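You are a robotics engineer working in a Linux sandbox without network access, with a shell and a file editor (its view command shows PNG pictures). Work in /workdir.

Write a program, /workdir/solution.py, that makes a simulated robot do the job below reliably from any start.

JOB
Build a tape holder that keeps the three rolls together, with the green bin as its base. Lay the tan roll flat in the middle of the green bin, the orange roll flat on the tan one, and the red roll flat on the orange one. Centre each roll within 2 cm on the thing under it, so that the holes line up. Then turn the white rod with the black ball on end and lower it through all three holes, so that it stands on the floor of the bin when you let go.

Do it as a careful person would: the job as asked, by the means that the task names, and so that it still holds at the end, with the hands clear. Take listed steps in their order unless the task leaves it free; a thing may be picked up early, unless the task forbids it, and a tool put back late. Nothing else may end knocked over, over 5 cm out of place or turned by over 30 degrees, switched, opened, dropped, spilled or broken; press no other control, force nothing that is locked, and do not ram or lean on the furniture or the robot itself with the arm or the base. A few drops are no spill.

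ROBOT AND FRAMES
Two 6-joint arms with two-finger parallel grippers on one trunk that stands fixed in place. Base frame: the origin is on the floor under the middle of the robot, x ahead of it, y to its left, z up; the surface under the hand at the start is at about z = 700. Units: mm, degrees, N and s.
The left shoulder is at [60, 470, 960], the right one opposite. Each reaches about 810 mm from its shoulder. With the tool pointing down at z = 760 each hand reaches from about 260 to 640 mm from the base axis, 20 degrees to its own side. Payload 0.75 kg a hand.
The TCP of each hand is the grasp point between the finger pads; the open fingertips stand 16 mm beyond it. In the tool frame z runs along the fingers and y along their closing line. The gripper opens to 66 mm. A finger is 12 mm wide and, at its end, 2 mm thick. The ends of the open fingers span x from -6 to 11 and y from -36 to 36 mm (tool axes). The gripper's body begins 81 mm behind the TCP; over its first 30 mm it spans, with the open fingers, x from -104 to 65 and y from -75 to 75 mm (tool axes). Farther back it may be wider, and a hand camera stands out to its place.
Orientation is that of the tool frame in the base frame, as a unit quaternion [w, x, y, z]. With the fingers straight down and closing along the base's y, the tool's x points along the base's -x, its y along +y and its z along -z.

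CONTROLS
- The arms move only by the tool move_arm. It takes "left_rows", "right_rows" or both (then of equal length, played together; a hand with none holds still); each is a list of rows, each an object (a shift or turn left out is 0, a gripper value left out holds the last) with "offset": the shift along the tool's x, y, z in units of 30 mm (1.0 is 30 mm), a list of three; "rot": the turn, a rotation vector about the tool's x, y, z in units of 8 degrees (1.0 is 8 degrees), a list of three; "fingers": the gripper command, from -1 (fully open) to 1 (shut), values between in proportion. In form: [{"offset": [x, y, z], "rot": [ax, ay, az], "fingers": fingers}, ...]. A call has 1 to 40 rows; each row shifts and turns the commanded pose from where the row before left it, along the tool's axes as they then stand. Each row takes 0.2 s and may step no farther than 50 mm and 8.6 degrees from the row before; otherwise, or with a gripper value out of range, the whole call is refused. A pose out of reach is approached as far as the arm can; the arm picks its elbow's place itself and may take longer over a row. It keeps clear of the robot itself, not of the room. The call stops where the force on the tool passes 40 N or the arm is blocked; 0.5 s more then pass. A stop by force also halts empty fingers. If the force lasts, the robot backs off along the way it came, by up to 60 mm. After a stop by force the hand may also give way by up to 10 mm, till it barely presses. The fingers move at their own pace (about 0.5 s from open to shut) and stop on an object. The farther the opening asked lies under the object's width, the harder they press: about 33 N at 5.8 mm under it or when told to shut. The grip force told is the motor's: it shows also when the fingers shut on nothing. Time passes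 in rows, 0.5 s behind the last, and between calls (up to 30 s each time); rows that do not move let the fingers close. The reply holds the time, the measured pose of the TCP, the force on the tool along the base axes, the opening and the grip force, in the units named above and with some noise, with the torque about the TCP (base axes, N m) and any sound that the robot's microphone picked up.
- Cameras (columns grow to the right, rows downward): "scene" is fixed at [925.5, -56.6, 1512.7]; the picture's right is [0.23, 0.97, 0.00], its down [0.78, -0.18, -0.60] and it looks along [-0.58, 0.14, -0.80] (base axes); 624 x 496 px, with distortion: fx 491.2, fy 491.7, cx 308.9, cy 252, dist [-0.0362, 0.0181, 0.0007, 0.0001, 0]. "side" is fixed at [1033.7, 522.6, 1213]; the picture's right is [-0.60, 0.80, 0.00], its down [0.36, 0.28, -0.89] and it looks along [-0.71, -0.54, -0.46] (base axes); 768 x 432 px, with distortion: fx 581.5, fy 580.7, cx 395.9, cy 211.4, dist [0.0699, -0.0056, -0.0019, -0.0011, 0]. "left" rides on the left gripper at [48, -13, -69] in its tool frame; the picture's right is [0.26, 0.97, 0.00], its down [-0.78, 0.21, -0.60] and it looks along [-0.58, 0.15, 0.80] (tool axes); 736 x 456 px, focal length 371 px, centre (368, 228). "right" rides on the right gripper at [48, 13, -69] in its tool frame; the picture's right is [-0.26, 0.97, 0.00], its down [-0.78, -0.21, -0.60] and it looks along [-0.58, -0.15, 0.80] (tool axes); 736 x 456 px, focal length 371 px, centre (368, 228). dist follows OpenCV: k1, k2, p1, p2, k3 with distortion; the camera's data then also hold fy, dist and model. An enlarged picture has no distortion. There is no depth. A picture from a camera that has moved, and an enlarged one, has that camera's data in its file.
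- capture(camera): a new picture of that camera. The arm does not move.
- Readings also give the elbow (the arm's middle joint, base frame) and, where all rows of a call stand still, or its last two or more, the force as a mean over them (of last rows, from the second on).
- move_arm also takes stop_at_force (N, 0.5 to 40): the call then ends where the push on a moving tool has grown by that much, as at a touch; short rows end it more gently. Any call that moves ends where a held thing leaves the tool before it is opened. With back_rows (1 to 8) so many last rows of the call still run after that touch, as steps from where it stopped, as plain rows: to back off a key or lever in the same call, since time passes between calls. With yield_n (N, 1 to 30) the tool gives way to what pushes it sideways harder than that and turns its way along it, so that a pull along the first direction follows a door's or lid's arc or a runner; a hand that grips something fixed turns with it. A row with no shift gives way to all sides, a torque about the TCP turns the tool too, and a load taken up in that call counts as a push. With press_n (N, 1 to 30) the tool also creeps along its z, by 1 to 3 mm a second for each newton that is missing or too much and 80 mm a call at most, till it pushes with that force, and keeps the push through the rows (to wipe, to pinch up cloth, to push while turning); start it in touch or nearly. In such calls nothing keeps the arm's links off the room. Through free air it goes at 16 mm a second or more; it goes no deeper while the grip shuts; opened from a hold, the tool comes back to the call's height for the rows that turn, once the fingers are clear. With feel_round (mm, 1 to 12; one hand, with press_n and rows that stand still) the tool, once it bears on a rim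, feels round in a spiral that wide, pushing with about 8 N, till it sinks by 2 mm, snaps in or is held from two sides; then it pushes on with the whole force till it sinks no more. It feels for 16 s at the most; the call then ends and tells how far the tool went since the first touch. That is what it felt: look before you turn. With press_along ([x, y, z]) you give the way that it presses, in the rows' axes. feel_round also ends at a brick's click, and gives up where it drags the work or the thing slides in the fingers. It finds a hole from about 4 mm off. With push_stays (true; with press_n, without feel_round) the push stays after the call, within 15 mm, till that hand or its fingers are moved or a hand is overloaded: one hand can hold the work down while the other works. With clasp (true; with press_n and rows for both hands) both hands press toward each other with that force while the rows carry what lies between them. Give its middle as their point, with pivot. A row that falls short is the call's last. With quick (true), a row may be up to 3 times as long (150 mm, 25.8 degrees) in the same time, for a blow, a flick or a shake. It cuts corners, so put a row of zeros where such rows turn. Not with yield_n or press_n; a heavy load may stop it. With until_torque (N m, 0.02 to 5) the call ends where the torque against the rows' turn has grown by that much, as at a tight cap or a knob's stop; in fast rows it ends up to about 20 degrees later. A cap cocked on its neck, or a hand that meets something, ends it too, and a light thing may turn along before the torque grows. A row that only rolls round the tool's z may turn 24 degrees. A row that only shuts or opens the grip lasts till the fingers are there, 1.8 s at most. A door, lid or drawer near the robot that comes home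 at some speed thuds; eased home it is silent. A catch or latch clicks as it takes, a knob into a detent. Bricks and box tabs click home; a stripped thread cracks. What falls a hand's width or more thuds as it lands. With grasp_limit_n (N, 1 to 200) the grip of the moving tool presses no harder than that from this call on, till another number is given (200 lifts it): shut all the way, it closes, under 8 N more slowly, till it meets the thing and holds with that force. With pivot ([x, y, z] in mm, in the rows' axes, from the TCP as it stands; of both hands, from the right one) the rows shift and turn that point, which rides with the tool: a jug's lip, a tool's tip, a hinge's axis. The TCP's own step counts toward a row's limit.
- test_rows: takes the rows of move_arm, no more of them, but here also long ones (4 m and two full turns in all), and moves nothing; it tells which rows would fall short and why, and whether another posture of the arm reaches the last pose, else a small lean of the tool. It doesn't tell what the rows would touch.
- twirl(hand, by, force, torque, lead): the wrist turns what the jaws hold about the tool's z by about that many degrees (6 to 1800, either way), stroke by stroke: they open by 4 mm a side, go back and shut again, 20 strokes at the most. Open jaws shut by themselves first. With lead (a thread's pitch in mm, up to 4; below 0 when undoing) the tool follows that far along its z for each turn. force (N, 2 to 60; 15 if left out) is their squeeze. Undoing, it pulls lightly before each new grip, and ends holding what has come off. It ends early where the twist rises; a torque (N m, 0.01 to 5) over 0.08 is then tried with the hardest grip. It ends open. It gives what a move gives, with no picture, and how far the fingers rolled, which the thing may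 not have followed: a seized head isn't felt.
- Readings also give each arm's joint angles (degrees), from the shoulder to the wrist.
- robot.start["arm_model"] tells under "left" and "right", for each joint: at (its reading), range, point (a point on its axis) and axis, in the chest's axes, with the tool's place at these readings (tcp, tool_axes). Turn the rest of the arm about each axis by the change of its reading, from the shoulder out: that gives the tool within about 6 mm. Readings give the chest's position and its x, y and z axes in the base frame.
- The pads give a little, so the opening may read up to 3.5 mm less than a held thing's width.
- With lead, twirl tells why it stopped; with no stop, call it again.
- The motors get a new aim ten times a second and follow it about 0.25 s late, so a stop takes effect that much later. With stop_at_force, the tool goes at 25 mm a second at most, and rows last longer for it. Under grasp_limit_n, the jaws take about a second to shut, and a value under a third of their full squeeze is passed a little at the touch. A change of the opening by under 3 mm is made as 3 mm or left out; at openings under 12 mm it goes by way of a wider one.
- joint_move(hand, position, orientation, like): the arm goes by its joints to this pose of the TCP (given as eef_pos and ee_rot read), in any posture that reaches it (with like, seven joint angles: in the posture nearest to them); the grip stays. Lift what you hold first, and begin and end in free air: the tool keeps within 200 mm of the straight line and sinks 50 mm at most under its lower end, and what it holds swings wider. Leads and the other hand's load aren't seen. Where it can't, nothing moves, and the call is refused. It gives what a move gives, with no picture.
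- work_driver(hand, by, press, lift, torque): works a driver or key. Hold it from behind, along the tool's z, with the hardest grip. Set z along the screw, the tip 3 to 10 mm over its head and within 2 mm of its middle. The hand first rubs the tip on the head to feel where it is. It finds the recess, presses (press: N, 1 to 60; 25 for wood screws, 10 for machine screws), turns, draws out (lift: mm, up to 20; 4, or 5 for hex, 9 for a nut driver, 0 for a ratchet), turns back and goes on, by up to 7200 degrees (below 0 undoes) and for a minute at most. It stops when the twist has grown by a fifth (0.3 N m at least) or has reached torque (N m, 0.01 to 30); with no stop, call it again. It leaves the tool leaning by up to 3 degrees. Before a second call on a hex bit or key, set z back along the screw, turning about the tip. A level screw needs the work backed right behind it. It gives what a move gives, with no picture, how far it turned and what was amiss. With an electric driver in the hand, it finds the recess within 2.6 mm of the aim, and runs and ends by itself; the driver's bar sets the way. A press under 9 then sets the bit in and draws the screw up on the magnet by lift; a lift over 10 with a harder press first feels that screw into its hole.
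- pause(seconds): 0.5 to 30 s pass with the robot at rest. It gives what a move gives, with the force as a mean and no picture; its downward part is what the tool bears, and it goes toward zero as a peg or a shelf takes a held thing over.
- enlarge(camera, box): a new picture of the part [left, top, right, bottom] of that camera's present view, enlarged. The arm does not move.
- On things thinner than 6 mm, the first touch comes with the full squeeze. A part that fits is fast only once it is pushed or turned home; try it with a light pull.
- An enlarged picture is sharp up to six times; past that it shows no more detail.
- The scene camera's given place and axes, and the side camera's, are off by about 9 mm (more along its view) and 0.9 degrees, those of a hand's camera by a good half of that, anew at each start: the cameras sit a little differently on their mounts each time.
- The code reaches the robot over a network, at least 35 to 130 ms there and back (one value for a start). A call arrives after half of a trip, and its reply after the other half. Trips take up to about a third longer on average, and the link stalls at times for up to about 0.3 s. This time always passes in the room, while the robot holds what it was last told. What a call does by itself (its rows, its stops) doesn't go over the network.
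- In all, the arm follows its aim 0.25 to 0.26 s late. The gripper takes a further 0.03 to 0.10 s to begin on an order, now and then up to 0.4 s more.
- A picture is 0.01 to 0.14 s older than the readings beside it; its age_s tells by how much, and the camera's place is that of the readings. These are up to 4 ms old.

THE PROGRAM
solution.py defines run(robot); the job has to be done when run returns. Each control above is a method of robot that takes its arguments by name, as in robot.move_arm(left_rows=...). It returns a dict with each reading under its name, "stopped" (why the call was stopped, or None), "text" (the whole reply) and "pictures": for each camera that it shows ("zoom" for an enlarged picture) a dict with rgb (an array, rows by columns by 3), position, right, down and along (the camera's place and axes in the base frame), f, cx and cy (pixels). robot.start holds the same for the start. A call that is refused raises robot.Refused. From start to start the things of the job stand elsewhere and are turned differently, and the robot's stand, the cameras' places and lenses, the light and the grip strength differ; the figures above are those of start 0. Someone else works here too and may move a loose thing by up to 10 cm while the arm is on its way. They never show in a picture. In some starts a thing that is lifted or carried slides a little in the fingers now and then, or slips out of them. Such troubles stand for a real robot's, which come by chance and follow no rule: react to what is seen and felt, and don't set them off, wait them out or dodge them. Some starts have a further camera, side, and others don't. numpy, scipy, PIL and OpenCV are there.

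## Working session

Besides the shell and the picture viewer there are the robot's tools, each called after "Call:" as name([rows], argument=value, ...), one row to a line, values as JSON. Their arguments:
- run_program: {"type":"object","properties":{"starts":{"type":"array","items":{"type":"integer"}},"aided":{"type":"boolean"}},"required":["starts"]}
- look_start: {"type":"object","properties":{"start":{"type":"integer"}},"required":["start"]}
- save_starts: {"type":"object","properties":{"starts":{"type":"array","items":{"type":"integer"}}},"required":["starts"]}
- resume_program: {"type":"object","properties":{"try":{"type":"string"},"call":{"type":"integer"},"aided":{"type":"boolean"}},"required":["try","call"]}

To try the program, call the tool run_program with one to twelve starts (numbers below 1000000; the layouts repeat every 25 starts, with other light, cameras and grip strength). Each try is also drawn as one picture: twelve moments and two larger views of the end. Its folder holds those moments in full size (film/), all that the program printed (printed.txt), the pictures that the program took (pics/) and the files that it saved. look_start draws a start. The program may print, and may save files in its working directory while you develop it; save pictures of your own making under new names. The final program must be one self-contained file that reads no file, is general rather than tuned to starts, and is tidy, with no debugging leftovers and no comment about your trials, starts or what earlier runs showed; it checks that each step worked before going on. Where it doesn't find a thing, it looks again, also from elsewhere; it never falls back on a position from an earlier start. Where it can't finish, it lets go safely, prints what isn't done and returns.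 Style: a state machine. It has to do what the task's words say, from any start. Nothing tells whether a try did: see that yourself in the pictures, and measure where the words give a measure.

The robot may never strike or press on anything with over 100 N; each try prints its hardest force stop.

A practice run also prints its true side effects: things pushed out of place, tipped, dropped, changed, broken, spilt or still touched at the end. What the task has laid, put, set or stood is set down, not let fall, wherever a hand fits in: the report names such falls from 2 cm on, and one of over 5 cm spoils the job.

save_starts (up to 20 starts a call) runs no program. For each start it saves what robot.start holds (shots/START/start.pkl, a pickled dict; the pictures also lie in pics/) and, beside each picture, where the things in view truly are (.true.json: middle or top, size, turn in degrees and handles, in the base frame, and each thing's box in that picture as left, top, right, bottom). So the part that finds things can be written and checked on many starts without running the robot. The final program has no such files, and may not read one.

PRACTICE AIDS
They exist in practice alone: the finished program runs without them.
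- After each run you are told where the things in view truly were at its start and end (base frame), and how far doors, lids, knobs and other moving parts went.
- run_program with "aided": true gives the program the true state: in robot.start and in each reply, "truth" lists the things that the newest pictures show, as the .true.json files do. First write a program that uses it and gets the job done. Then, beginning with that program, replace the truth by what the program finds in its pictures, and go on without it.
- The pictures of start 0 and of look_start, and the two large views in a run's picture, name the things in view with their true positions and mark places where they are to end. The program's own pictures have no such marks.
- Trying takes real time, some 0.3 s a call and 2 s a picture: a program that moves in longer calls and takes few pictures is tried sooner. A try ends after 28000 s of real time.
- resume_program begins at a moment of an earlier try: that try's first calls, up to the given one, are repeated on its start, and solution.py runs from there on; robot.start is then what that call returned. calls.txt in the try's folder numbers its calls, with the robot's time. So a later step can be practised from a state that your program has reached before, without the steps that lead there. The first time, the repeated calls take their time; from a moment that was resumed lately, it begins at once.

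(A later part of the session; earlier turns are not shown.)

```bash
cd /workdir && cat src/g_arm.py src/h_world.py
```

```text
# ---------------------------------------------------------------- moving an arm

class Trouble(Exception):
    """A step has not gone as it should."""


class Arm:
    """One arm. `tool` is where its tool truly is, as far as the pictures have told."""

    OPEN = 66.0
    AT_REST = np.array([0.0, 1, 1, 0, 0, 0])
    AS_LENGTHS = np.array([1, 1, 1, 3, 3, 3.0])

    def __init__(self, robot, hand):
        self.robot, self.hand = robot, hand
        self.chain = Chain(robot.start, hand)
        self.offsets, self.remainder, self.sighted = np.zeros(6), np.zeros(6), False
        self.slack, self.opening = self.AT_REST, self.OPEN
        self.read(robot.start)
        picture = robot.start["pictures"][hand]
        self.gains = colour_balance(picture["rgb"])
        mount = Body(inverse(self.tool) @ camera_pose(picture))
        sight = View(picture, mount, self.gains), Fingers(self.width)
        Fit([sight], {mount: [3.5, 3.5, 3.5, 0.3, 0.3, 0.3]}, (12, 6, 3, 1.5))
        self.mount = mount.pose

    def read(self, reply):
        axes = Rotation.from_quat(np.roll(reply[self.hand + "_ee_rot"], -1)).as_matrix()
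        self.joints = self.chain.solve(pose(reply[self.hand + "_eef_pos"], axes))[0]
        self.width = reply[self.hand + "_width"]

    @property
    def tool(self):
        return moved(self.chain.forward(self.joints + self.offsets), self.remainder[:3], self.remainder[3:])

    def view(self):
        picture = self.robot.capture(camera=self.hand)["pictures"][self.hand]
        return View(picture, Body(self.tool), self.gains, self.mount)

    def learn(self, tool):
        """Takes the tool's pose as a picture shows it, and puts the difference down to the joints."""
        joints = self.joints + self.offsets
        slopes = self.chain.jacobian(joints) * self.AS_LENGTHS[:, None]
        error = difference(tool, self.chain.forward(joints)) * self.AS_LENGTHS
        self.offsets = self.offsets + np.linalg.solve(slopes.T @ slopes + np.eye(6), slopes.T @ error)
        self.remainder = difference(tool, self.chain.forward(self.joints + self.offsets))
        self.sighted = True

    def solve(self, tool):
        """The joint readings at which the tool is in this pose, and the reach to spare."""
        joints, spare = self.chain.solve(moved(tool, -self.remainder[:3], -self.remainder[3:]))
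        return joints - self.offsets, spare

    def ease(self, tool):
        """How far the pose is from the arm's limits and from a straight wrist; below 0 it won't do."""
        joints, spare = self.solve(tool)
        room = np.minimum(joints - self.chain.low, self.chain.high - joints) - [10, 1.5, 5, 75, 10, 15]
        return min(spare - 10, 2 * (joints[4] - 14), *(room * [2, 5, 2, 2, 2, 2]))

    def coordinates(self, tool):
        """Distance and bearing from the shoulder, height, spin of the wrist and lean of the fingers."""
        place = tool[:3, 3] - self.chain.shoulder
        upright = turn_onto(tool[:3, 2], -UP) @ tool[:3, :3]
        roll = self.solve(tool)[0][5]
        spin = roll + wrap(bearing(place) - bearing(-upright[:, 0]) - roll)
        return np.r_[np.hypot(*place[:2]), bearing(place), place[2], spin, turn_vector(upright.T @ tool[:3, :3])]

    def pose_at(self, coordinates):
        distance, swing, height, spin = coordinates[:4]
        return pose(self.chain.shoulder + distance * heading(swing) + height * UP,
                    about_z(swing - spin) @ DOWN @ turn(coordinates[4:]))

    def between(self, start, end, step):
        """Poses after `start` up to `end`, on an arc about the shoulder and at most `step` apart."""
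        a, b = self.coordinates(start), self.coordinates(end)
        change = abs(b - a)
        length = np.linalg.norm([change[0], np.radians(change[1]) * max(a[0], b[0]), change[2]])
        angle = abs(b[1] - a[1] - b[3] + a[3]) + np.linalg.norm(change[4:])
        count = int(np.ceil(max(length / step, 4 * angle / step, 1)))
        return [self.pose_at(a + (b - a) * (i + 1) / count) for i in range(count)]

    def command(self, joints):
        """The pose to ask for so that the joints, which drag by their friction, come to these angles."""
        reach = apart(self.chain.links(joints)[1], self.chain.shoulder)
        drag = np.array([0.13, 1.04 + 0.0016 * (reach - 450), 0.36, 0.13, 0.15, 0.17])
        return self.chain.forward(joints + [0, -0.25 - drag[1], -0.45, 0, 0.1, 0] + drag * self.slack)

    def go(self, *tools, step=24.0):
        """Moves the tool through the poses, by about `step` mm a row."""
        joints, commands = self.joints, [self.command(self.joints)]
        for start, end, following in zip((self.tool, *tools), tools, (*tools[1:], tools[-1])):
            for tool in self.between(start, end, step):
                aim = self.solve(tool)[0]
                self.slack = np.clip(self.slack + (aim - joints) / 0.06, -1, 1)
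                joints, last, command = aim, commands[-1], self.command(aim)
                size = difference(command, last)
                count = int(np.ceil(max(np.linalg.norm(size[:3]) / 40, np.linalg.norm(size[3:]) / 8, 1)))
                commands += [blend(last, command, (i + 1) / count) for i in range(count)]
            if angle_between(end[:3, 3] - start[:3, 3], following[:3, 3] - end[:3, 3]) > 50:
                commands.append(commands[-1])  # The arm trails: it is let catch up at corners and at the end.
        steps = [inverse(a) @ b for a, b in zip(commands, commands[1:])]
        rows = [{"offset": (s[:3, 3] / 30).tolist(), "rot": (turn_vector(s[:3, :3]) / 8).tolist()} for s in steps]
        for first in range(0, len(rows), 40):
            self.play(rows[first:first + 40])

    def settle(self, tool, tolerance):
        """Nudges the tool till it is within the tolerance of the pose, and tells whether it is."""
        for _ in range(3):
            if self.miss(tool) > tolerance:
                self.go(tool)
        return self.miss(tool) <= tolerance

    def miss(self, tool):
        return np.linalg.norm(tool[:3, 3] - self.tool[:3, 3])

    def grip(self, opening, force=200.0):
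        self.opening = opening
        self.play([{}], grasp_limit_n=force)

    def play(self, rows, **options):
        options[self.hand + "_rows"] = [dict(row, fingers=1 - 2 * self.opening / self.OPEN) for row in rows]
        reply = self.robot.move_arm(**options)
        self.read(reply)
        if reply["stopped"]:
            self.slack = self.AT_REST
            raise Trouble(f"the {self.hand} arm was {reply['stopped']}")

# ---------------------------------------------------------------- what the cameras have shown

class World:
    """The things of the job. One that is in a hand, or whose place isn't known, is not `found`."""

    CLUTTER_TOP = TABLE_Z + 72
    ZOOM_DOUBT = (3, 3, 3, 0.05, 0.05, 0.05)

    def __init__(self, robot):
        self.robot = robot
        self.bin, self.rod = Bin(), Rod()
        self.rolls = [Roll("tan", 48), Roll("orange", 50), Roll("red", 48)]
        self.order = [self.bin, *self.rolls, self.rod]
        self.views = {name: View(picture, Body(camera_pose(picture)), colour_balance(picture["rgb"]))
                      for name, picture in robot.start["pictures"].items() if name not in HANDS}
        self.aligned = self.anchored = False
        self.surveyed = list(self.views.values())
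        self.bare = self.tidy = np.full(GRID.shape[:2], 99.0)

    @property
    def things(self):
        return [thing for thing in self.order if thing.found]

    @property
    def holder(self):
        """The bin and what is in its place on it, from the bottom up."""
        return list(itertools.takewhile(self.in_place, self.order))

    @property
    def wanted(self):
        """The first thing that isn't in its place yet, if any."""
        return next((thing for thing in self.order if not self.in_place(thing)), None)

    def seat(self, thing):
        """Where the thing's middle belongs, given the things that go under it."""
        under = self.order[1:self.order.index(thing)]
        middle = np.mean([other.position for other in under or [self.bin]], axis=0)
        height = Rod.HALF if thing is self.rod else thing.rest + sum(2 * roll.rest for roll in under)
        return np.r_[middle[:2], TABLE_Z + Bin.FLOOR_Z + height]

    def in_place(self, thing):
        """Whether the thing is seen where it belongs, and was set down there rather than dropped."""
        if thing is self.bin or not thing.found:
            return thing.found
        if not thing.laid:
            return False
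        seat = self.seat(thing)
        if thing is self.rod:
            return thing.tilt > 65 and apart(thing.position, seat) < 25 and abs(thing.position[2] - seat[2]) < 10
        under = self.order[self.order.index(thing) - 1]
        return apart(thing.position, under.position) < 14 and thing.lies_on(seat[2] - thing.rest)

    def blocker(self, thing):
        """A later thing that has come to lie in the holder or on this thing, if any."""
        for other in self.order[:self.order.index(thing):-1]:
            if other.found and other.position[2] > TABLE_Z + other.rest + 5:
                if apart(other.position, self.bin.position) < 110 or thing.distance(other.points).min() < 12:
                    return other
        return None

    def settle(self, thing):
        """A thing that seems to lie flat on the table or on its seat is taken to do so exactly."""
        bases = [TABLE_Z]
        if thing in self.rolls and apart(thing.position, self.bin.position) < 40:
            bases.append(self.seat(thing)[2] - thing.rest)
        for base in bases:
            if thing.lies_on(base):
                thing.level(base)

    def room(self, points, ignore=None):
        """How far the points keep from the things."""
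        return min([thing.distance(points).min() for thing in self.things if thing is not ignore], default=999.0)

    def clutter_room(self, points):
        """How far the points keep from whatever else is on the table."""
        return np.maximum(self.lookup(self.tidy, points), points[:, 2] - self.CLUTTER_TOP).min()

    def clearance(self, points):
        return min(self.room(points), self.clutter_room(points), points[:, 2].min() - TABLE_Z)

    @staticmethod
    def lookup(chart, points):
        cells = np.clip(np.round((points[:, :2] - GRID[0, 0]) / CELL), 0, np.array(chart.shape) - 1)
        return chart[tuple(cells.astype(int).T)]

    # The fixed cameras

    def wide_views(self):
        for name, view in self.views.items():
            self.views[name] = View(self.robot.capture(camera=name)["pictures"][name], view.body, view.gains)
        return list(self.views.values())

    def close_views(self, points):
        """Enlarged pictures of the points, from those of the fixed cameras that take them in."""
        views = []
        for name, view in self.views.items():
            if view.shows(points).mean() > 0.5:
                pixels = view.project(points)
                box = np.r_[np.maximum(pixels.min(0) - 18, 0), np.minimum(pixels.max(0) + 18, view.size)]
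                picture = self.robot.enlarge(camera=name, box=box.astype(int).tolist())["pictures"]["zoom"]
                views.append(View(picture, Body(view.body.pose), view.gains))
        return views

    def survey(self):
        """Takes a thorough look at everything; the arms are out of the way."""
        count = len(self.order) + 1
        while len(self.holder) < count:  # A thing that has left the holder has uncovered another.
            count = len(self.holder)
            for thing in self.refresh(self.check_holder(), thorough=True):
                thing.found = False
        self.surveyed = list(self.views.values())
        self.chart_table()

    def check_holder(self):
        """Looks closely at the holder, also for a next thing that is missing. Gives what is seen on it."""
        holder, wanted = self.holder, self.wanted
        missing = wanted is not None and not wanted.found and wanted is not self.bin
        if len(holder) + missing < 2:
            return []
        close = self.close_views(np.r_[self.bin.points, self.bin.points + 60 * (len(holder) - 1) * UP])
        fit = self.adjust(close, {zoom.body: self.ZOOM_DOUBT for zoom in close}, (6, 3, 1.5), holder, shift=2.0)
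        seen = [thing for thing in holder[1:] if fit.confirms(thing)]
        if missing:
            seat, shifts = self.seat(wanted), [np.zeros(3), *(20 * circle(6))]
            if wanted is self.rod:
                guesses = [pose(seat + s / 2, turn_onto(Rod.AXIS, 2 * Rod.HALF * UP + s)) for s in shifts]
            else:
                guesses = [pose(seat + s) for s in shifts]
            wanted.found = best_fit(wanted, close, guesses, self.things, [15, 15, 5, 8, 8, 8]) > 0.6
            self.settle(wanted)
            seen += [wanted] * wanted.found
        return seen

    def refresh(self, skipped=(), thorough=False):
        """Looks for the things with the fixed cameras. Gives those that they don't show."""
        views, holder = self.wide_views(), self.holder
        if not self.aligned:
            self.align(*views)
        skipped = [*skipped, *[roll for roll in self.rolls if roll in holder][:-1]]
        unseen = [thing for thing in self.order
                  if thing not in skipped and not self.locate(thing, views, thorough and thing.handled)]
        cameras = {view.body: [3, 3, 3, 0.3, 0.3, 0.3] for view in views}
        self.adjust(views, cameras, (4, 2), [thing for thing in self.things if thing not in unseen + skipped])
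        return unseen

    def align(self, first, *others):
        """Shifts the other fixed cameras so that they see the things where the first one does."""
        for thing in self.order:
            self.locate(thing, [first])
        for view in others:
            shifts = []
            for thing in self.things:
                known = thing.pose
                near = [guess for guess in likely_poses(thing, view) if apart(guess[:3, 3], known[:3, 3]) < 70]
                if best_fit(thing, [view], near, self.things):
                    shifts.append(known[:3, 3] - thing.position)
                thing.pose = known
            if shifts:
                view.body.pose = moved(view.body.pose, np.median(shifts, axis=0))
        self.adjust([first, *others], {view.body: [8, 8, 8, 0.7, 0.7, 0.7] for view in (first, *others)}, (14, 8, 4, 2))
        self.aligned = len(self.things) > 1

    def locate(self, thing, views, thorough=False, within=np.inf):
        """Finds the thing in the pictures, where it was or elsewhere, and tells whether they show it."""
        before, riders = thing.pose, self.holder[1:] if thing is self.bin else []
        share = thing.found and best_fit(thing, views, [before], self.things, reaches=(8, 4, 2))
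        if share < 0.65 or apart(thing.position, before[:3, 3]) > 4:
            guesses = [guess for view in views for guess in likely_poses(thing, view)
                       if apart(guess[:3, 3], before[:3, 3]) < within]
            share = best_fit(thing, views, [before] * thing.found + guesses, self.things)
        if thorough and thing.tilts and share < 0.72:
            share = self.locate_askew(thing, views, share)
        if share:
            thing.found = True
            self.settle(thing)
        if apart(thing.position, before[:3, 3]) > 6:
            for rider in riders:
                rider.pose = thing.pose @ inverse(before) @ rider.pose
        return share > 0

    def locate_askew(self, thing, views, share):
        """Tries the poses that a fall may leave a thing in, and keeps one that beats the share clearly."""
        flat, guesses = thing.pose, [thing.pose] * (share > 0)
        for view, height, askew in itertools.product(views, (0, 55, 110), (False, True)):
            guesses += likely_poses(thing, view, TABLE_Z + height, 4 if askew else 1, askew)
        better = best_fit(thing, views, guesses, self.things, [30, 30, 30, 20, 20, 20])
        lowest = thing.points[:, 2].min() - TABLE_Z
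        if better > max(share + 0.12, 0.45) and lowest > -25 and (thing.tilt > 8 or lowest > 25 or not share):
            return better
        thing.pose = flat
        return share

    def adjust(self, views, free, reaches, things=None, shift=5.0, sights=(), others=()):
        """Fits the things and the `free` bodies together."""
        things = self.things if things is None else things
        free = {**{thing: doubt_of(thing, shift, shift / 2) for thing in things}, **free}
        return Fit([*itertools.product(views, things), *sights], free, reaches, [*self.things, *others])

    def chart_table(self):
        """Charts how far each cell is from where the table isn't seen bare, and from clutter."""
        bare, area = np.zeros((2, *GRID.shape[:2]), bool)
        for view in self.surveyed:
            eye, behind = view.camera[:3, 3], np.zeros(GRID.shape[:2], np.uint8)
            for thing in self.things:
                cast = eye + (thing.points - eye) * ((TABLE_Z - eye[2]) / (thing.points[:, 2:] - eye[2]))
                cells = ((cast[:, :2] - GRID[0, 0]) / CELL).astype(np.int32)[:, ::-1]
                cv2.fillConvexPoly(behind, cv2.convexHull(cells.copy()), 1)
            outline = table_area(view) > 0
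            bare |= outline & (from_above(view, "table", TABLE_Z) > 0.5)
            area |= outline & (cv2.dilate(behind, np.ones((7, 7))) == 0)
        clutter = cv2.morphologyEx((area & ~bare).astype(np.uint8), cv2.MORPH_OPEN, np.ones((5, 5)))
        bare = cv2.morphologyEx(bare.astype(np.uint8), cv2.MORPH_CLOSE, np.ones((3, 3)))
        self.bare = CELL * cv2.distanceTransform(bare, cv2.DIST_L2, 3)
        self.tidy = CELL * np.minimum(cv2.distanceTransform(1 - clutter, cv2.DIST_L2, 3), 25)

    # The hands' cameras

    def take_bearings(self, arm, target):
        """Learns from a picture of the target, and of what is near it, where the hand truly is."""
        view, believed = arm.view(), arm.tool
        leeway = 25 if arm.sighted else 75
        guesses, best = [believed], None
        if not arm.sighted:
            base = target.position[2] - target.rest
            guesses += [moved(believed, target.position - p[:3, 3]) for p in likely_poses(target, view, base, 3)]
        for guess in guesses:
            view.body.pose = guess
            fit = Fit([(view, thing) for thing in self.things], {view.body: [10, 10, 8, 4, 4, 4]},
                      (10, 5, 2.5) if arm.sighted else (25, 12, 6, 3), self.things)
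            if apart(view.body.position, believed[:3, 3]) < leeway and (best is None or fit.merit() > best[0]):
                best = fit.merit(), view.body.pose
        view.body.pose = best[1] if best else believed
        if not self.locate(target, [view], within=leeway) or not best:
            arm.sighted = False
            raise Trouble(f"the {arm.hand} hand's camera doesn't show the {target.name} where it was")
        self.adjust([view], {view.body: [5, 5, 5, 2, 2, 2]}, (3, 1.5), shift=2.0)
        if not self.anchored:  # The arm tells the hand's place better than the fixed cameras do.
            shift, self.anchored = (believed[:3, 3] - view.body.position) * [1, 1, 0], True
            for body in (view.body, *self.things, *(fixed.body for fixed in self.views.values())):
                body.pose = moved(body.pose, shift)
            self.chart_table()
        arm.learn(view.body.pose)

    def look_for(self, thing, arm):
        """Looks for the thing with the fixed cameras and then with the hand's. Tells whether it is found."""
        if self.locate(thing, self.wide_views(), thorough=True):
            return True
        view = arm.view()
        Fit([(view, other) for other in self.things], {view.body: [8, 8, 8, 4, 4, 4]}, (30, 15, 8, 4), self.things)
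        return self.locate(thing, [view], thorough=True)

    def measure(self, arm, thing, held):
        """Sees how the thing now sits in the fingers. Gives that and the picture."""
        view, tool = arm.view(), arm.tool
        guesses = [tool @ pose(axes=about_y(angle)) @ held for angle in (0, 12, -12, 25, -25, 45, -45)]
        for some in (guesses[:1], guesses):
            share = best_fit(thing, [view], some, (), [6, 6, 6, 6, 6, 6], (10, 6, 3, 1.5))
            if share > 0.7:
                break
        if not share:
            raise Trouble(f"the {thing.name} isn't seen in the fingers")
        return inverse(tool) @ thing.pose, view

    def relate(self, arm, thing, held):
        """Sees how the held thing sits in the fingers and where it is among the others. Gives the former."""
        held, view = self.measure(arm, thing, held)
        view.body, view.mount = thing, inverse(held) @ arm.mount
        near = [other for other in self.things if apart(other.position, thing.position) < 120]
        close = self.close_views(np.vstack([other.points for other in (thing, *near)]))
        free = {thing: [6, 6, 4, 1.5, 1.5, 1.5], **{zoom.body: self.ZOOM_DOUBT for zoom in close}}
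        fit = self.adjust([view, *close], free, (12, 6, 3, 1.5), shift=2.0, others=[thing],
                          sights=[(zoom, thing) for zoom in close])
        if near and not any(fit.confirms(other, share=0.35) for other in near):
            raise Trouble(f"what is under the {thing.name} isn't seen where it was")
        arm.learn(thing.pose @ inverse(held))
        return held

    def inspect(self, arm, thing):
        """Takes a close look at a thing that the hand has just let go."""
        view, close = arm.view(), self.close_views(thing.points)
        free = {thing: [6] * 6, view.body: [3, 3, 2, 1, 1, 1], **{zoom.body: self.ZOOM_DOUBT for zoom in close}}
        thing.found = self.adjust([view, *close], free, (12, 6, 3, 1.5), shift=2.0).confirms(thing)
        self.settle(thing)
```

```bash
cd /workdir && cat src/i_plan.py
```

```text
# ---------------------------------------------------------------- planning a move

Grip = collections.namedtuple("Grip", "opening least most force")
WALL = Grip(opening=44, least=13, most=23, force=200)
TUBE = Grip(opening=38, least=20, most=29, force=200)
BALL = Grip(opening=56, least=35, most=44, force=10)  # So light that the rod pivots and comes to hang.
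PAD = np.array([3.0, 0, 0])  # The middle between the finger pads, in the tool frame.
FINGERTIP = 16.0
LEANS = (0, 10, -10, 20, -20, 30, -30, 42, -42)
HAND_BODY = np.array([*itertools.product(np.linspace(-104, 65, 6), np.linspace(-75, 75, 5), (-81, -111)),
                      *itertools.product((30, 70), (-35, 0, 35), (-50,)),
                      *itertools.product((-50, 50), (-50, 50), (-150, -200))], float)
# The two lower rolls have little play in the bin. Each goes in tilted, nudges one long wall with
# its low side and then comes level: height over its seat, shift toward that wall, and tilt.
INTO_THE_BIN = {
    "tan roll": ((74, 0, 8), (53, 0, 8), (51, 8, 8), (36, 5, 5), (22, 2.5, 0), (-1, 2.5, 0)),
    "orange roll": ((30, 0, 8), (7, 0, 8), (6.5, 8, 8), (2.5, 4.5, 3), (-1.5, 3, 0)),
}


def finger_points(opening):
    sections = ((16, -1.3, 8.5, 1.5), (-6, -7, 13, 8.5), (-29, -12, 17, 15.6), (-55, -19, 22, 22))
    return np.array([(x, side * (opening / 2 + thickness), z)
                     for z, back, front, thickness in sections for x in (back, front) for side in (-1, 1)])


def wall_grasps(roll):
    """For each way of holding the wall, the tool's poses round the ring, in the roll's frame."""
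    for face, side, lean in itertools.product((np.eye(3), DOWN), (90, -90), LEANS):
        if (roll.pose[:3, :3] @ face)[2, 2] > -0.3:
            half = max(33 - 0.57 * abs(lean), 13) / 2  # Leaning fingers wedge in the ring if they go deep.
            first = (pose([roll.WALL_MIDDLE, 0, roll.rest - half], about_z(side) @ DOWN @ about_y(lean))
                     @ pose(-PAD - UP * (FINGERTIP - half / np.cos(np.radians(lean)))))
            yield [pose(axes=face @ about_z(angle)) @ first for angle in range(0, 360, 15)]


def rod_grasps(rod, grip):
    """The tool's poses at the ball or across the middle of the tube, in the rod's frame."""
    middle, sways = (rod.point(rod.BALL_X), (0, 8, -8)) if grip is BALL else (rod.position, (0, 12, -12, 24, -24))
    for yaw, sway, lean in itertools.product(range(0, 360, 30 if rod.tilt > 78 else 180), sways, LEANS):
        axes = about_z(bearing(rod.axis) + yaw) @ DOWN @ turn([sway, 0, 0]) @ about_y(lean)
        yield [inverse(rod.pose) @ pose(middle, axes) @ pose(-PAD - UP * (2 + abs(sway) / 4))]


class Move:
    """One arm's taking of one thing, to put it in the holder or, if `spot` is a pose, on the table there."""

    def __init__(self, world, arm, thing, grip, grasp, spot):
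        self.world, self.arm, self.thing, self.grip, self.grasp, self.spot = world, arm, thing, grip, grasp, spot
        self.held, self.hanging = inverse(grasp), grip is BALL
        self.yaw, self.side, self.setbacks = 0.0, 1, 0

    @property
    def into_bin(self):
        return self.spot is None and self.thing.name in INTO_THE_BIN

    @property
    def holds(self):
        return self.grip.least < self.arm.width < self.grip.most

    @property
    def support(self):
        return self.world.order[self.world.order.index(self.thing) - 1]

    def rate(self, tools, opening):
        """How well the arm takes the poses and the hand fits in at the last of them."""
        ease = min(self.arm.ease(tool) for tool in tools)
        if ease < 0:
            return -np.inf
        fingers, body = to_world(tools[-1], finger_points(opening)), to_world(tools[-1], HAND_BODY)
        room = min(self.world.room(fingers, self.thing) - 2, self.world.room(body) - 8, body[:, 2].min() - TABLE_Z - 12)
        if room < 0 or fingers[:, 2].min() < TABLE_Z + 2.5:
            return -np.inf
        tidy = self.world.clutter_room(np.r_[fingers, body])
        lean = angle_between(tools[-1][:3, 2], -UP)
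        awkward = 0.3 * lean + (0.025 if self.grip is WALL else 0.008) * lean ** 2
        return min(ease, 30) + 1.5 * min(room, 15) + 2 * min(tidy, 15) - awkward

    # Taking it

    @property
    def pick(self):
        return self.thing.pose @ self.grasp

    def way_up(self):
        """The tool's poses as it lifts the thing. The rod's ball rises on an arc, toward the foot if need be."""
        pick = self.pick
        if not self.hanging:
            return [raised(pick, 35)]
        rise = max(TABLE_Z + Rod.HALF + Rod.BALL_X + 30 - pick[2, 3], 35)
        tops = {pull: moved(pick, rise * UP - pull * self.thing.axis * [1, 1, 0]) for pull in (0, 80, 160)}
        pull = max(tops, key=lambda pull: min(self.arm.ease(tops[pull]), 10))
        return [moved(pick, rise * np.sin(a) * UP - pull * (1 - np.cos(a)) * self.thing.axis * [1, 1, 0])
                for a in np.radians((15, 35, 60, 90))]

    def rate_pick(self):
        if self.arm.ease(self.pick) < 0:
            return -np.inf
        return self.rate([raised(self.pick, 70), self.way_up()[-1], self.pick], self.grip.opening)

    # Putting it down

    @property
    def goal(self):
        """Where the thing's middle is to end."""
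        if self.spot is None:
            return self.world.seat(self.thing)
        return np.r_[self.spot[:2, 3], TABLE_Z + (Rod.HALF if self.grip is BALL else self.thing.rest)]

    @property
    def is_down(self):
        if self.grip is WALL:
            return self.thing.lies_on(self.goal[2] - self.thing.rest)
        return self.thing.position[2] < self.goal[2] + 2.5

    def holding(self, middle, yaw):
        """The tool's pose in which the thing is at `middle` and lies or stands as it is to."""
        axis = DOWN @ self.held[:3, :3] @ self.thing.AXIS
        aim = UP if self.grip is BALL else self.thing.flat_axis(axis)
        axes = about_z(yaw) @ turn_onto(axis, aim) @ DOWN
        return pose(middle - axes @ self.held[:3, 3], axes)

    def way_down(self):
        """The tool's poses from over the goal down to it."""
        world, middle = self.world, self.goal
        if not self.into_bin:
            tool = self.holding(middle, self.yaw)
            heights = (164, 110, -3.5) if self.grip is BALL and self.spot is None else (30, 10, -1.5)
            return [raised(tool, height) for height in heights]
        tool = self.holding(middle, bearing(world.bin.pose[:3, 0]) + self.yaw)
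        across = self.side * world.bin.pose[:3, 1]
        return [pose(middle + height * UP + shift * across, turn(tilt * np.cross(UP, across))) @ moved(tool, -middle)
                for height, shift, tilt in INTO_THE_BIN[self.thing.name]]

    def turns(self):
        """The yaws of the tool, and sides of the bin, with which the thing can be put down."""
        if self.into_bin:  # A flat of the roll is in the fingers; two other flats have to face the long walls.
            return itertools.product(range(0, 360, 36), (1, -1))
        if self.grip is TUBE:
            axis = self.holding(UP, 0)[:3, :3] @ self.held[:3, 0]
            return [(bearing(self.spot[:3, 0]) - bearing(axis), 1)]
        return itertools.product(range(0, 360, 15), (1,))

    def rate_drop(self):
        way = self.way_down()
        eye = way[0] @ self.arm.mount
        holes_in_sight = self.grip is BALL and angle_between(eye[:3, 2], way[0][:3, 3] - 250 * UP - eye[:3, 3]) < 42
        return self.rate(way, self.grip.most) + 10 * holes_in_sight

    def choose_drop(self, start):
        """Settles on the best way to put the thing down, coming from the pose `start`. Gives its merit."""
        if self.hanging:
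            return self.choose_hang()
        spin, options = self.arm.coordinates(start)[3], []
        for self.yaw, self.side in self.turns():
            merit = self.rate_drop()
            if merit > -np.inf:
                merit -= 0.06 * abs(self.arm.coordinates(self.way_down()[0])[3] - spin)
            options.append((merit, self.yaw, self.side))
        merit, self.yaw, self.side = max(options)
        return merit

    def hang(self, lean):
        """Takes the rod to hang by its ball from a tool that leans so far."""
        axes = about_y(90 - lean)
        self.held = pose(PAD + 2 * UP - Rod.BALL_X * axes[:, 0], axes)

    def choose_hang(self):
        """Settles on a lean and yaw of the tool that also do if the rod lags behind the lean."""
        leans, yaws = np.arange(-72, 73, 8), [yaw for yaw, _ in self.turns()]
        merits = np.zeros((len(leans), len(yaws)))
        for (i, lean), (j, self.yaw) in itertools.product(enumerate(leans), enumerate(yaws)):
            self.hang(lean)
            merits[i, j] = self.rate_drop()
        steps = np.arange(len(leans))
        lagging = sum(np.maximum(merits[steps - lag * np.sign(leans + 1)], -40) for lag in (1, 2))
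        merits = (merits + lagging) / 3
        i, j = np.unravel_index(merits.argmax(), merits.shape)
        self.hang(leans[i])
        self.yaw = yaws[j]
        return merits[i, j]

    def load(self, tool):
        """Points on the thing while the tool holds it in that pose."""
        if self.hanging:
            ball = to_world(tool, PAD)
            return to_world(pose(ball - Rod.BALL_X * UP, about_y(-90)), Rod.hull)
        return to_world(tool @ self.held, self.thing.hull)


def route(world, arm, end, load=None, margin=32):
    """A low way for the tool to a pose over `end` that keeps the hand and its load clear of everything."""
    start = arm.tool
    hand = np.r_[finger_points(max(arm.opening, arm.width)), HAND_BODY]

    def room(tool):
        return world.clearance(to_world(tool, hand) if load is None else np.r_[to_world(tool, hand), load(tool)])

    def height_range(tool):
        lifts = [lift for lift in range(0, 260, 8) if lift == 0 or arm.ease(raised(tool, lift)) > -6]
        lift = next((lift for lift in lifts if room(raised(tool, lift)) >= margin), lifts[-1])
        passable = room(raised(tool, lift)) > 6 and (tool is start or arm.ease(raised(tool, lift)) > -12)
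        return tool[2, 3] + np.array([lift, lifts[-1]]) if passable else np.full(2, np.nan)

    middle = (arm.coordinates(start) + arm.coordinates(end)) / 2
    for bulge in (0, -60, 60, -130):
        via = arm.pose_at(middle + bulge * np.eye(7)[0])
        tools = [start, *arm.between(start, via, 22), *arm.between(via, end, 22)]
        floors, ceilings = np.array([height_range(tool) for tool in tools]).T
        if np.isfinite(floors).all():
            steps = np.arange(len(tools))
            heights = np.minimum(np.max(floors - 14 * abs(steps - steps[:, None]), axis=1), ceilings)
            return [raised(tool, height - tool[2, 3]) for tool, height in zip(tools, heights)]
    raise Trouble(f"the {arm.hand} arm has no clear way to where it is to go")


class Planner:
    """Chooses moves. It shuns the tool's poses in `failed`, from which earlier moves went wrong."""

    def __init__(self, world, arms, failed):
        self.world, self.arms, self.failed = world, arms, failed
        self.hangs = {}

    @staticmethod
    def grips(thing, spot):
        if isinstance(thing, Roll):
            return [(WALL, grasps) for grasps in wall_grasps(thing)]
        grip = TUBE if spot is not None and thing.tilt < 45 else BALL
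        return [(grip, grasps) for grasps in rod_grasps(thing, grip)]

    def rate_pick(self, move):
        alike = sum(np.linalg.norm(difference(move.pick, tool)) < 30 for tool in self.failed)
        return move.rate_pick() - 20 * alike

    def direct(self, thing, spot=None):
        """The best single move of the thing into the holder or onto the spot, with its merit."""
        best = -np.inf, None
        for arm, (grip, grasps) in itertools.product(self.arms, self.grips(thing, spot)):
            moves = [Move(self.world, arm, thing, grip, grasp, spot) for grasp in grasps]
            merit, move = max(((self.rate_pick(move), move) for move in moves), key=lambda option: option[0])
            if merit == -np.inf:
                continue
            if grip is BALL:  # How the rod is put down doesn't depend on how its ball was taken.
                key = arm, *move.goal
                if key not in self.hangs:
                    self.hangs[key] = move.choose_hang(), move.held, move.yaw
                more, move.held, move.yaw = self.hangs[key]
            else:
                more = move.choose_drop(move.pick)
            if merit + more > best[0]:
                best = merit + more, move
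        return best

    def spots(self, thing):
        """Poses in which the thing would lie on bare table with room round it, the handiest first."""
        world, spots = self.world, []
        for place, yaw in itertools.product(GRID[::7, ::7].reshape(-1, 2), thing.yaws[::4]):
            spot = pose([*place, TABLE_Z + thing.rest], about_z(yaw))
            handle = to_world(spot, [Rod.BALL_X * (thing is world.rod), 0, 0])
            reach = min(apart(handle, arm.chain.shoulder) for arm in self.arms)
            if 260 < reach < 590 and world.lookup(world.bare, spot[None, :3, 3]) > 20:
                points = to_world(spot, thing.hull)
                if world.lookup(world.bare, points).min() > 14 and world.room(points, thing) > 28:
                    spots.append((apart(place, thing.position) + 0.5 * apart(handle, world.bin.position), spot))
        return [spot for _, spot in sorted(spots, key=lambda option: option[0])]

    def relay(self, thing, onward=True):
        """A move of the thing to a spot on the table; if `onward`, to one from which it can go into the holder."""
        here, options = thing.pose, []
        for spot in self.spots(thing)[:400]:
            thing.pose = spot
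            further = self.direct(thing)[0] if onward else 0.0
            thing.pose = here
            if further > -np.inf:
                merit, move = self.direct(thing, spot)
                if move:
                    options.append((merit + further, move))
            if len(options) >= 8:
                break
        return max(options, key=lambda option: option[0], default=(-np.inf, None))[1]

    def divert(self, move):
        """Gives a move that is under way a spot on the table as its goal, and tells whether there is one."""
        for move.spot in self.spots(move.thing):
            if move.choose_drop(move.arm.tool) > -np.inf:
                return True
        return False


def parking_pose(world, arm):
    """A pose near the shoulder in which the arm hides little of the table."""
    outward = np.sign(arm.chain.shoulder[1])
    table = np.array(list(itertools.product(range(320, 640, 75), range(-400, 401, 80), [TABLE_Z + 40])), float)

    def hiding(tool):
        elbow, wrist, _ = arm.chain.links(arm.solve(tool)[0])
        links = np.r_[np.linspace(elbow, wrist, 6), np.linspace(wrist, tool[:3, 3], 5)]
        total = 0.0
        for view in world.views.values():
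            eye = view.camera[:3, 3]
            off = np.linalg.norm(np.cross(unit(table - eye)[:, None], links - eye), axis=-1).min(1)
            total += np.exp(-(off / 110) ** 2).sum()
        return total + 0.01 * abs(arm.coordinates(tool)[1])

    return min((arm.pose_at([270, outward * swing, 40, 0, 0, 0, 0]) for swing in (-5, 20, 45, 70)), key=hiding)


def lookouts(arm):
    """Poses from which the hand's camera takes in the table."""
    inward = -np.sign(arm.chain.shoulder[1])
    return [arm.pose_at([300, inward * swing, 20, 0, 0, 0, 0]) for swing in (20, 55)]
```

```bash
cd /workdir && cat src/j_job.py; cat dev/diag.py dev/build.sh dev/show.sh dev/replay.py
```

```text
# ---------------------------------------------------------------- the job

class State(enum.Enum):
    SURVEY = "park the arms and find the things"
    SEARCH = "look for a missing thing from elsewhere"
    PLAN = "choose the next move"
    APPROACH = "bring the open hand over the thing"
    GRASP = "take hold of it"
    LIFT = "lift it; the rod turns on end"
    CARRY = "bring it over its goal"
    ALIGN = "line it up with its goal"
    LOWER = "set it down"
    RELEASE = "let go and look at it"
    RECOVER = "see what is still in the hand after a trouble"
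    SET_ASIDE = "make for the table instead, to take the thing anew"
    SINK = "lower the thing onto whatever is under it"
    WITHDRAW = "open the hand and draw it back"
    GIVE_UP = "let go safely and tell what isn't done"
    DONE = "stop"


class Job:
    MOST_TROUBLES, MOST_STEPS = 24, 320
    # A roll has ten flats. How much thicker its wall is in the fingers, by the angle from a flat.
    FLAT_WIDTH, OFF_FLAT, THICKER = 15.7, (0, 2, 4, 8, 13, 18), (0, 0.15, 0.55, 1.8, 2.8, 3.1)

    def __init__(self, robot):
        self.world, self.troubles = World(robot), (Trouble, robot.Refused)
        self.arms = [Arm(robot, hand) for hand in HANDS]
        self.parking = {arm: parking_pose(self.world, arm) for arm in self.arms}
        self.move, self.holding, self.failed = None, False, []

    def run(self):
        state, count = State.SURVEY, 0
        for step in itertools.count():
            if count > self.MOST_TROUBLES or step > self.MOST_STEPS:
                state = State.GIVE_UP
            try:
                state = getattr(self, state.name.lower())()
            except self.troubles as trouble:
                print(f"Trouble in {state.name}: {trouble}")
                state, count = State.RECOVER, count + 1
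            if state is State.DONE:
                return

    def park(self, arm):
        if arm.miss(self.parking[arm]) > 40:
            arm.opening = arm.OPEN
            arm.go(*route(self.world, arm, self.parking[arm]))

    def survey(self):
        self.move = None
        for arm in self.arms:
            self.park(arm)
        self.world.survey()
        if self.world.wanted is None:
            print("The tape holder is built.")
            return State.DONE
        return State.PLAN

    def search(self):
        thing = self.world.wanted
        for arm in self.arms:
            for lookout in lookouts(arm):
                arm.go(*route(self.world, arm, lookout))
                if self.world.look_for(thing, arm):
                    return State.PLAN
            self.park(arm)
        raise Trouble(f"the {thing.name} isn't found")

    def plan(self):
        thing, planner = self.world.wanted, Planner(self.world, self.arms, self.failed)
        if thing is None:
            return State.SURVEY
        if not thing.found:
            return State.SEARCH
        blocker = self.world.blocker(thing)
        if blocker:
            self.move = planner.relay(blocker, onward=False)
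        elif thing.name in INTO_THE_BIN and thing.tilt > 7:  # Its flats can be felt only if it lies flat.
            self.move = planner.relay(thing)
        else:
            self.move = planner.direct(thing)[1] or planner.relay(thing)
        if self.move is None:
            raise Trouble(f"no hand can get at the {(blocker or thing).name}")
        return State.APPROACH

    def approach(self):
        world, move, arm, thing = self.world, self.move, self.move.arm, self.move.thing
        for other in self.arms:
            if other is not arm:
                self.park(other)
        planned, arm.opening = thing.position, move.grip.opening
        arm.go(*route(world, arm, raised(move.pick, 90 if arm.sighted else 110)))
        world.refresh()
        if apart(thing.position, planned) > 12:
            return State.PLAN
        world.take_bearings(arm, thing)
        if min(move.rate_pick(), move.rate_drop()) == -np.inf or apart(thing.position, planned) > 25:
            return State.PLAN
        arm.go(raised(move.pick, 45), step=15)
        world.take_bearings(arm, thing)
        return State.GRASP

    def grasp(self):
        move, arm = self.move, self.move.arm
        if apart(arm.tool[:3, 3], move.pick[:3, 3]) > 4:
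            arm.settle(raised(move.pick, 45), 3)
        arm.go(move.pick, step=10)
        self.world.take_bearings(arm, move.thing)
        if not arm.settle(move.pick, 2.0) and arm.miss(move.pick) > 5:
            raise Trouble(f"the fingers don't get round the {move.thing.name}")
        self.close()
        if move.into_bin:
            self.find_flat()
        return State.LIFT

    def close(self):
        self.move.arm.grip(0, self.move.grip.force)
        self.check_grip()

    def check_grip(self):
        if not self.move.holds:
            raise Trouble(f"the fingers don't hold the {self.move.thing.name}")

    def find_flat(self):
        """Shifts the grip round the ring to where the wall is thinnest in the fingers."""
        move, arm = self.move, self.move.arm
        first, angle, widths = move.grasp, 0.0, {}
        while True:
            widths[angle] = arm.width - self.FLAT_WIDTH
            flats = angle + np.arange(-18, 18, 0.5)
            errors = np.array([width - np.interp(abs(wrap(at - flats, 36)), self.OFF_FLAT, self.THICKER)
                               for at, width in widths.items()])
            flat = flats[np.argmin(np.sum(errors ** 2, axis=0) + 1e-4 * abs(flats))]
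            if abs(flat - angle) < 3 or len(widths) > 4:
                return
            angle, move.grasp = flat, pose(axes=about_z(flat)) @ first
            arm.grip(arm.width + 16)
            arm.go(move.pick, step=8)
            arm.settle(move.pick, 2.5)
            self.close()

    def lift(self):
        move, way = self.move, self.move.way_up()
        move.thing.found = move.thing.laid = False
        move.thing.handled = self.holding = True
        if not move.hanging:
            move.held = inverse(move.grasp)
        move.arm.go(*way, step=12)
        self.check_load()
        return State.CARRY

    def check_load(self):
        move = self.move
        self.check_grip()
        if not move.hanging:
            move.held = self.world.measure(move.arm, move.thing, move.held)[0]

    def carry(self):
        world, move, arm = self.world, self.move, self.move.arm
        if move.choose_drop(arm.tool) == -np.inf:
            raise Trouble(f"the {move.thing.name} can't be put down as it is held")
        hover = move.way_down()[0]
        arm.go(*route(world, arm, hover, move.load))
        self.check_grip()
        world.refresh([move.thing])
        if move.spot is None and world.wanted is not move.thing:
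            print(f"The {world.wanted.name} is out of place.")
            return State.SET_ASIDE
        return State.ALIGN if apart(move.way_down()[0][:3, 3], hover[:3, 3]) < 15 else State.CARRY

    def observe(self):
        move = self.move
        self.check_grip()
        move.held = self.world.relate(move.arm, move.thing, move.held)

    def align(self):
        move, arm = self.move, self.move.arm
        if move.hanging:
            move.hanging = False
            arm.grip(0)
        for _ in range(5):
            self.observe()
            if move.rate_drop() == -np.inf:
                return State.CARRY
            hover = move.way_down()[0]
            error = difference(hover, arm.tool)
            if np.hypot(*error[:2]) < 6 and -14 < error[2] < 4 and np.linalg.norm(error[3:]) < 2.5:
                return State.LOWER
            arm.go(raised(hover, max(-error[2], 0) / 2), hover, step=10)
        raise Trouble(f"the {move.thing.name} can't be lined up")

    def lower(self):
        move, thing = self.move, self.move.thing
        way = move.way_down()
        self.descend(way[1:-1])
        aim = way[-2] @ move.held
        if thing.position[2] < aim[2, 3] + 8 and angle_between(thing.axis, aim[:3, :3] @ thing.AXIS) < 6:
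            for _ in range(2):
                self.descend(move.way_down()[-1:])
                if move.is_down:
                    return State.RELEASE
        raise Trouble(f"the {thing.name} doesn't go down")

    def descend(self, way):
        arm = self.move.arm
        arm.go(*way, step=6)
        if arm.tool[2, 3] > way[-1][2, 3] + 2.5:
            arm.go(way[-1])
        self.observe()

    def release(self):
        move, arm = self.move, self.move.arm
        self.holding = False
        move.thing.found = move.thing.laid = True
        arm.grip(arm.width + (11 if move.into_bin else 18))
        arm.go(raised(arm.tool, 55), step=10)
        self.world.inspect(arm, move.thing)
        return State.SURVEY

    def recover(self):
        move = self.move
        if move is None:
            return State.SURVEY
        move.setbacks += 1
        if not self.holding:
            self.failed.append(move.pick)
            return State.WITHDRAW if move.setbacks < 4 else State.SURVEY
        if move.setbacks > 6:
            return State.SINK
        move.hanging = move.grip is BALL
        move.arm.grip(0, move.grip.force)
        if not move.holds:
            self.holding = False
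            return State.WITHDRAW
        self.check_load()
        return State.CARRY if move.setbacks < 3 else State.SET_ASIDE

    def set_aside(self):
        self.move.thing.pose = self.move.arm.tool @ self.move.held
        return State.CARRY if Planner(self.world, self.arms, self.failed).divert(self.move) else State.SINK

    def sink(self):
        move, tool = self.move, self.move.arm.tool
        self.holding, move.setbacks = False, 0
        while self.world.room(move.load(tool)) > 0 and move.load(tool)[:, 2].min() > TABLE_Z:
            tool = raised(tool, -2)
        move.arm.go(tool, step=8)
        return State.WITHDRAW

    def withdraw(self):
        arm = self.move.arm
        arm.grip(max(arm.opening, arm.width + 14, self.move.grip.most + 8))
        arm.go(raised(arm.tool, 50), step=10)
        return State.SURVEY

    def give_up(self):
        steps = [self.sink] * self.holding + [self.withdraw] * (self.move is not None)
        for step in steps + [functools.partial(self.park, arm) for arm in self.arms]:
            with contextlib.suppress(*self.troubles):
                step()
        rest = self.world.order[len(self.world.holder):]
        print("Not in place:", ", ".join(thing.name for thing in rest) or "nothing")
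        return State.DONE


def run(robot):
    Job(robot).run()


# ================= development hook (not part of the program)
import pickle, time, traceback
np.set_printoptions(precision=1,suppress=True,linewidth=200)
_NAMES={'tape roll':'tan roll','marking tape roll':'orange roll','warning tape roll':'red roll','parts bin':'green bin','downrod':'rod'}
NOSIDE=False
class _Rec:
    def __init__(s,robot):
        s._r=robot;s.log=[];s.truth={};s.Refused=robot.Refused;s.start=robot.start;s.note(robot.start);s.n=0
        if NOSIDE: s.start=dict(s.start,pictures={k:v for k,v in s.start['pictures'].items() if k!='side'})
        s.log.append(('start',None,s.strip(s.start)))
    def strip(s,r):
        r=dict(r)
        if r.get('pictures'): r['pictures']={k:{a:b for a,b in p.items() if a!='rgb'} for k,p in r['pictures'].items()}
        return r
    def note(s,r):
        for t in r.get('truth') or []:
            if t['name'] in _NAMES: s.truth[_NAMES[t['name']]]=t
    def __getattr__(s,name):
        f=getattr(s._r,name)
        def call(**kw):
            try: r=f(**kw)
            except s.Refused as e:
                s.log.append((name,kw,('refused',str(e))));raise
            s.n+=1;s.note(r);s.log.append((name,kw,s.strip(r)));s.last=r
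            if r.get('stopped'): print('   stopped:',r['text'][:60].replace('\n',' '),r['stopped'])
            if 'sound' in r.get('text',''): print('   SOUND',[l for l in r['text'].split('\n') if 'sound' in l])
            return r
        return call
def _report(job,rec,name,res):
    W=job.world;m=job.move;out=f'[{rec.n:3d}] {name:8s}->{res:8s}'
    def mid(t): return t.position+(30*UP if t is W.bin else 0)
    T=rec.truth;g=np.zeros(3)
    if 'green bin' in T and W.bin.found: g=np.array(T['green bin']['centre'])-mid(W.bin)
    if name=='survey':
        out+=f' gauge{g[:2]}'
        for t in W.order:
            out+=f' {t.name.split()[0]}'+(f'{(mid(t)+g-T[t.name]["centre"]) if t.name in T else mid(t)}' if t.found else ' MISSING')
        out+=f' holder {len(W.holder)}'
    elif m is not None:
        a=m.arm;t=m.thing
        if name=='plan':
            c=a.coordinates(m.pick);d=a.coordinates(m.way_down()[-1])
            out+=f' {t.name} {a.hand} {"spot "+str(m.spot[:2,3]) if m.spot is not None else ""} pick{c[[0,3,4,5]].round()} drop{d[[0,3,4,5]].round()}'
        else:
            out+=f' w{a.width} tool{a.tool[:3,3]+g}'
            if name in('approach',): out+=f' off{a.offsets} rem{a.remainder[:3]}'
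            if t.name in T:
                tt=T[t.name];out+=f' true{tt["centre"]} tilt{tt["tilt"]} est-true{t.position+g-tt["centre"]} tilt{t.tilt:.1f}'
                if isinstance(t,Roll) and name=='grasp': out+=f' phase{wrap(bearing(a.tool[:3,1])-tt["yaw"]-18,36):.1f}'
                if name in('align','lower','release') and 'green bin' in T: out+=f' inbin{(np.array(tt["centre"])-T["green bin"]["centre"])@about_z(T["green bin"]["yaw"])} ph{wrap(tt["yaw"]-T["green bin"]["yaw"],36)}'
            if job.holding: out+=f' held{m.held[:3,3]} ax{m.held[:3,:3]@t.AXIS*57.3}'
    print(out)
_run=run
def run(robot):
    rec=_Rec(robot);t0=time.process_time()
    for st in State:
        name=st.name.lower()
        if hasattr(Job,name) and not hasattr(getattr(Job,name),'wrapped'):
            def wrap_(f,name):
                def g(self):
                    res='TROUBLE'
                    try:
                        r=f(self);res=r.name;return r
                    finally:
                        try: _report(self,self.world.robot,name,res)
                        except Exception as e: print('report failed',repr(e))
                g.wrapped=True;return g
            setattr(Job,name,wrap_(getattr(Job,name),name))
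    if not hasattr(Job.close,'wrapped'):
        _close=Job.close
        def close(self):
            try: _close(self)
            finally:
                m=self.move;T=self.world.robot.truth.get(m.thing.name)
                if isinstance(m.thing,Roll) and T: print(f'      probe w{m.arm.width} phase{wrap(bearing(m.arm.tool[:3,1])-T["yaw"]-18,36):.1f}')
        close.wrapped=True;Job.close=close
    if getattr(robot,'replay',None) is True: return _run(rec)
    import io
    buf=io.StringIO()
    try:
        with contextlib.redirect_stdout(buf): _run(rec)
    except Exception: buf.write('CRASH '+traceback.format_exc()[-700:])
    finally:
        open('diag.txt','w').write(buf.getvalue())
        print('\n'.join(l[:150] for l in buf.getvalue().split('CRASH')[0].split('\n') if l and l[0] not in '[ ' or 'SOUND' in l)[-900:],*buf.getvalue().split('CRASH')[1:])
        print('cpu %.0f s'%(time.process_time()-t0),'side' in rec.start['pictures'])
        pickle.dump(rec.log,open('log.pkl','wb'))
#!/bin/bash
cd /workdir; cat src/*.py > solution.py
if [ "$1" != "final" ]; then cat dev/diag.py >> solution.py; fi
if [ "$1" = "noside" ]; then sed -i 's/^NOSIDE=False/NOSIDE=True/' solution.py; fi
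python3 -m py_compile solution.py && wc -l solution.py
#!/bin/bash
# compact view of a diag file: show.sh RUN [from] [to]
sed -n "${2:-1},${3:-999}p" /workdir/runs/$1/diag.txt | sed -E 's/ rem\[[^]]*\]//; s/\.0([],])/\1/g; s/ +/ /g; s/\[ /[/g; s/ \]/]/g; s/, / /g' | cut -c1-${W:-200}
"""usage: from replay import *; job=replay('runs/011_start1', upto=call number)"""
import sys;sys.path.insert(0,'/workdir/dev')
from common import *
import common
from PIL import Image
class Stop(BaseException): pass
class Player:
    replay=True
    class Refused(Exception): pass
    def __init__(s,d,upto=10**9):
        s.d=d;s.log=pickle.load(open(d+'/log.pkl','rb'));s.n=0;s.upto=upto
        fs=sorted(glob.glob(d+'/pics/*.png'),key=lambda f:int(os.path.basename(f).split('_')[0]))
        s.files={(0,os.path.basename(f)[4:-4]):f for f in fs if os.path.basename(f).startswith('000_')}
        rest=[f for f in fs if not os.path.basename(f).startswith('000_')]
        calls=[(n,next(iter(l[2]['pictures']))) for n,l in enumerate(s.log) if l[0] in('capture','enlarge') and isinstance(l[2],dict)]
        assert len(calls)==len(rest),(len(calls),len(rest))
        s.files.update(zip(calls,rest));s.start=s.reply(0)
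    def reply(s,n):
        r=dict(s.log[n][2])
        if r.get('pictures'):
            ps={}
            for k,p in r['pictures'].items():
                f=s.files.get((n,k))
                ps[k]=dict(p,rgb=np.array(Image.open(f).convert('RGB'))) if f else p
            r['pictures']=ps
        return r
    def __getattr__(s,name):
        def call(**kw):
            if s.n>=s.upto or s.n+1>=len(s.log): raise Stop('end')
            if s.log[s.n+1][0]!=name: raise Stop(f'diverged at {s.n+1}: {name} vs {s.log[s.n+1][0]}')
            s.n+=1
            if isinstance(s.log[s.n][2],tuple): raise s.Refused(s.log[s.n][2][1])
            return s.reply(s.n)
        return call
def replay(d,upto=10**9,src=None):
    """runs the solution that made the run (src file) or the current sources; gives namespace and job"""
    ns={}
    code=open(src).read() if src else ''.join(open(f).read() for f in sorted(glob.glob('/workdir/src/*.py')))+open('/workdir/dev/diag.py').read()
    exec(compile(code,'sol','exec'),ns)
    keep={}
    init=ns['Job'].__init__
    def new(self,robot): keep['job']=self;init(self,robot)
    ns['Job'].__init__=new
    try: ns['run'](Player(d,upto))
    except Stop as e: print('replay:',e)
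    return ns,keep['job']
```

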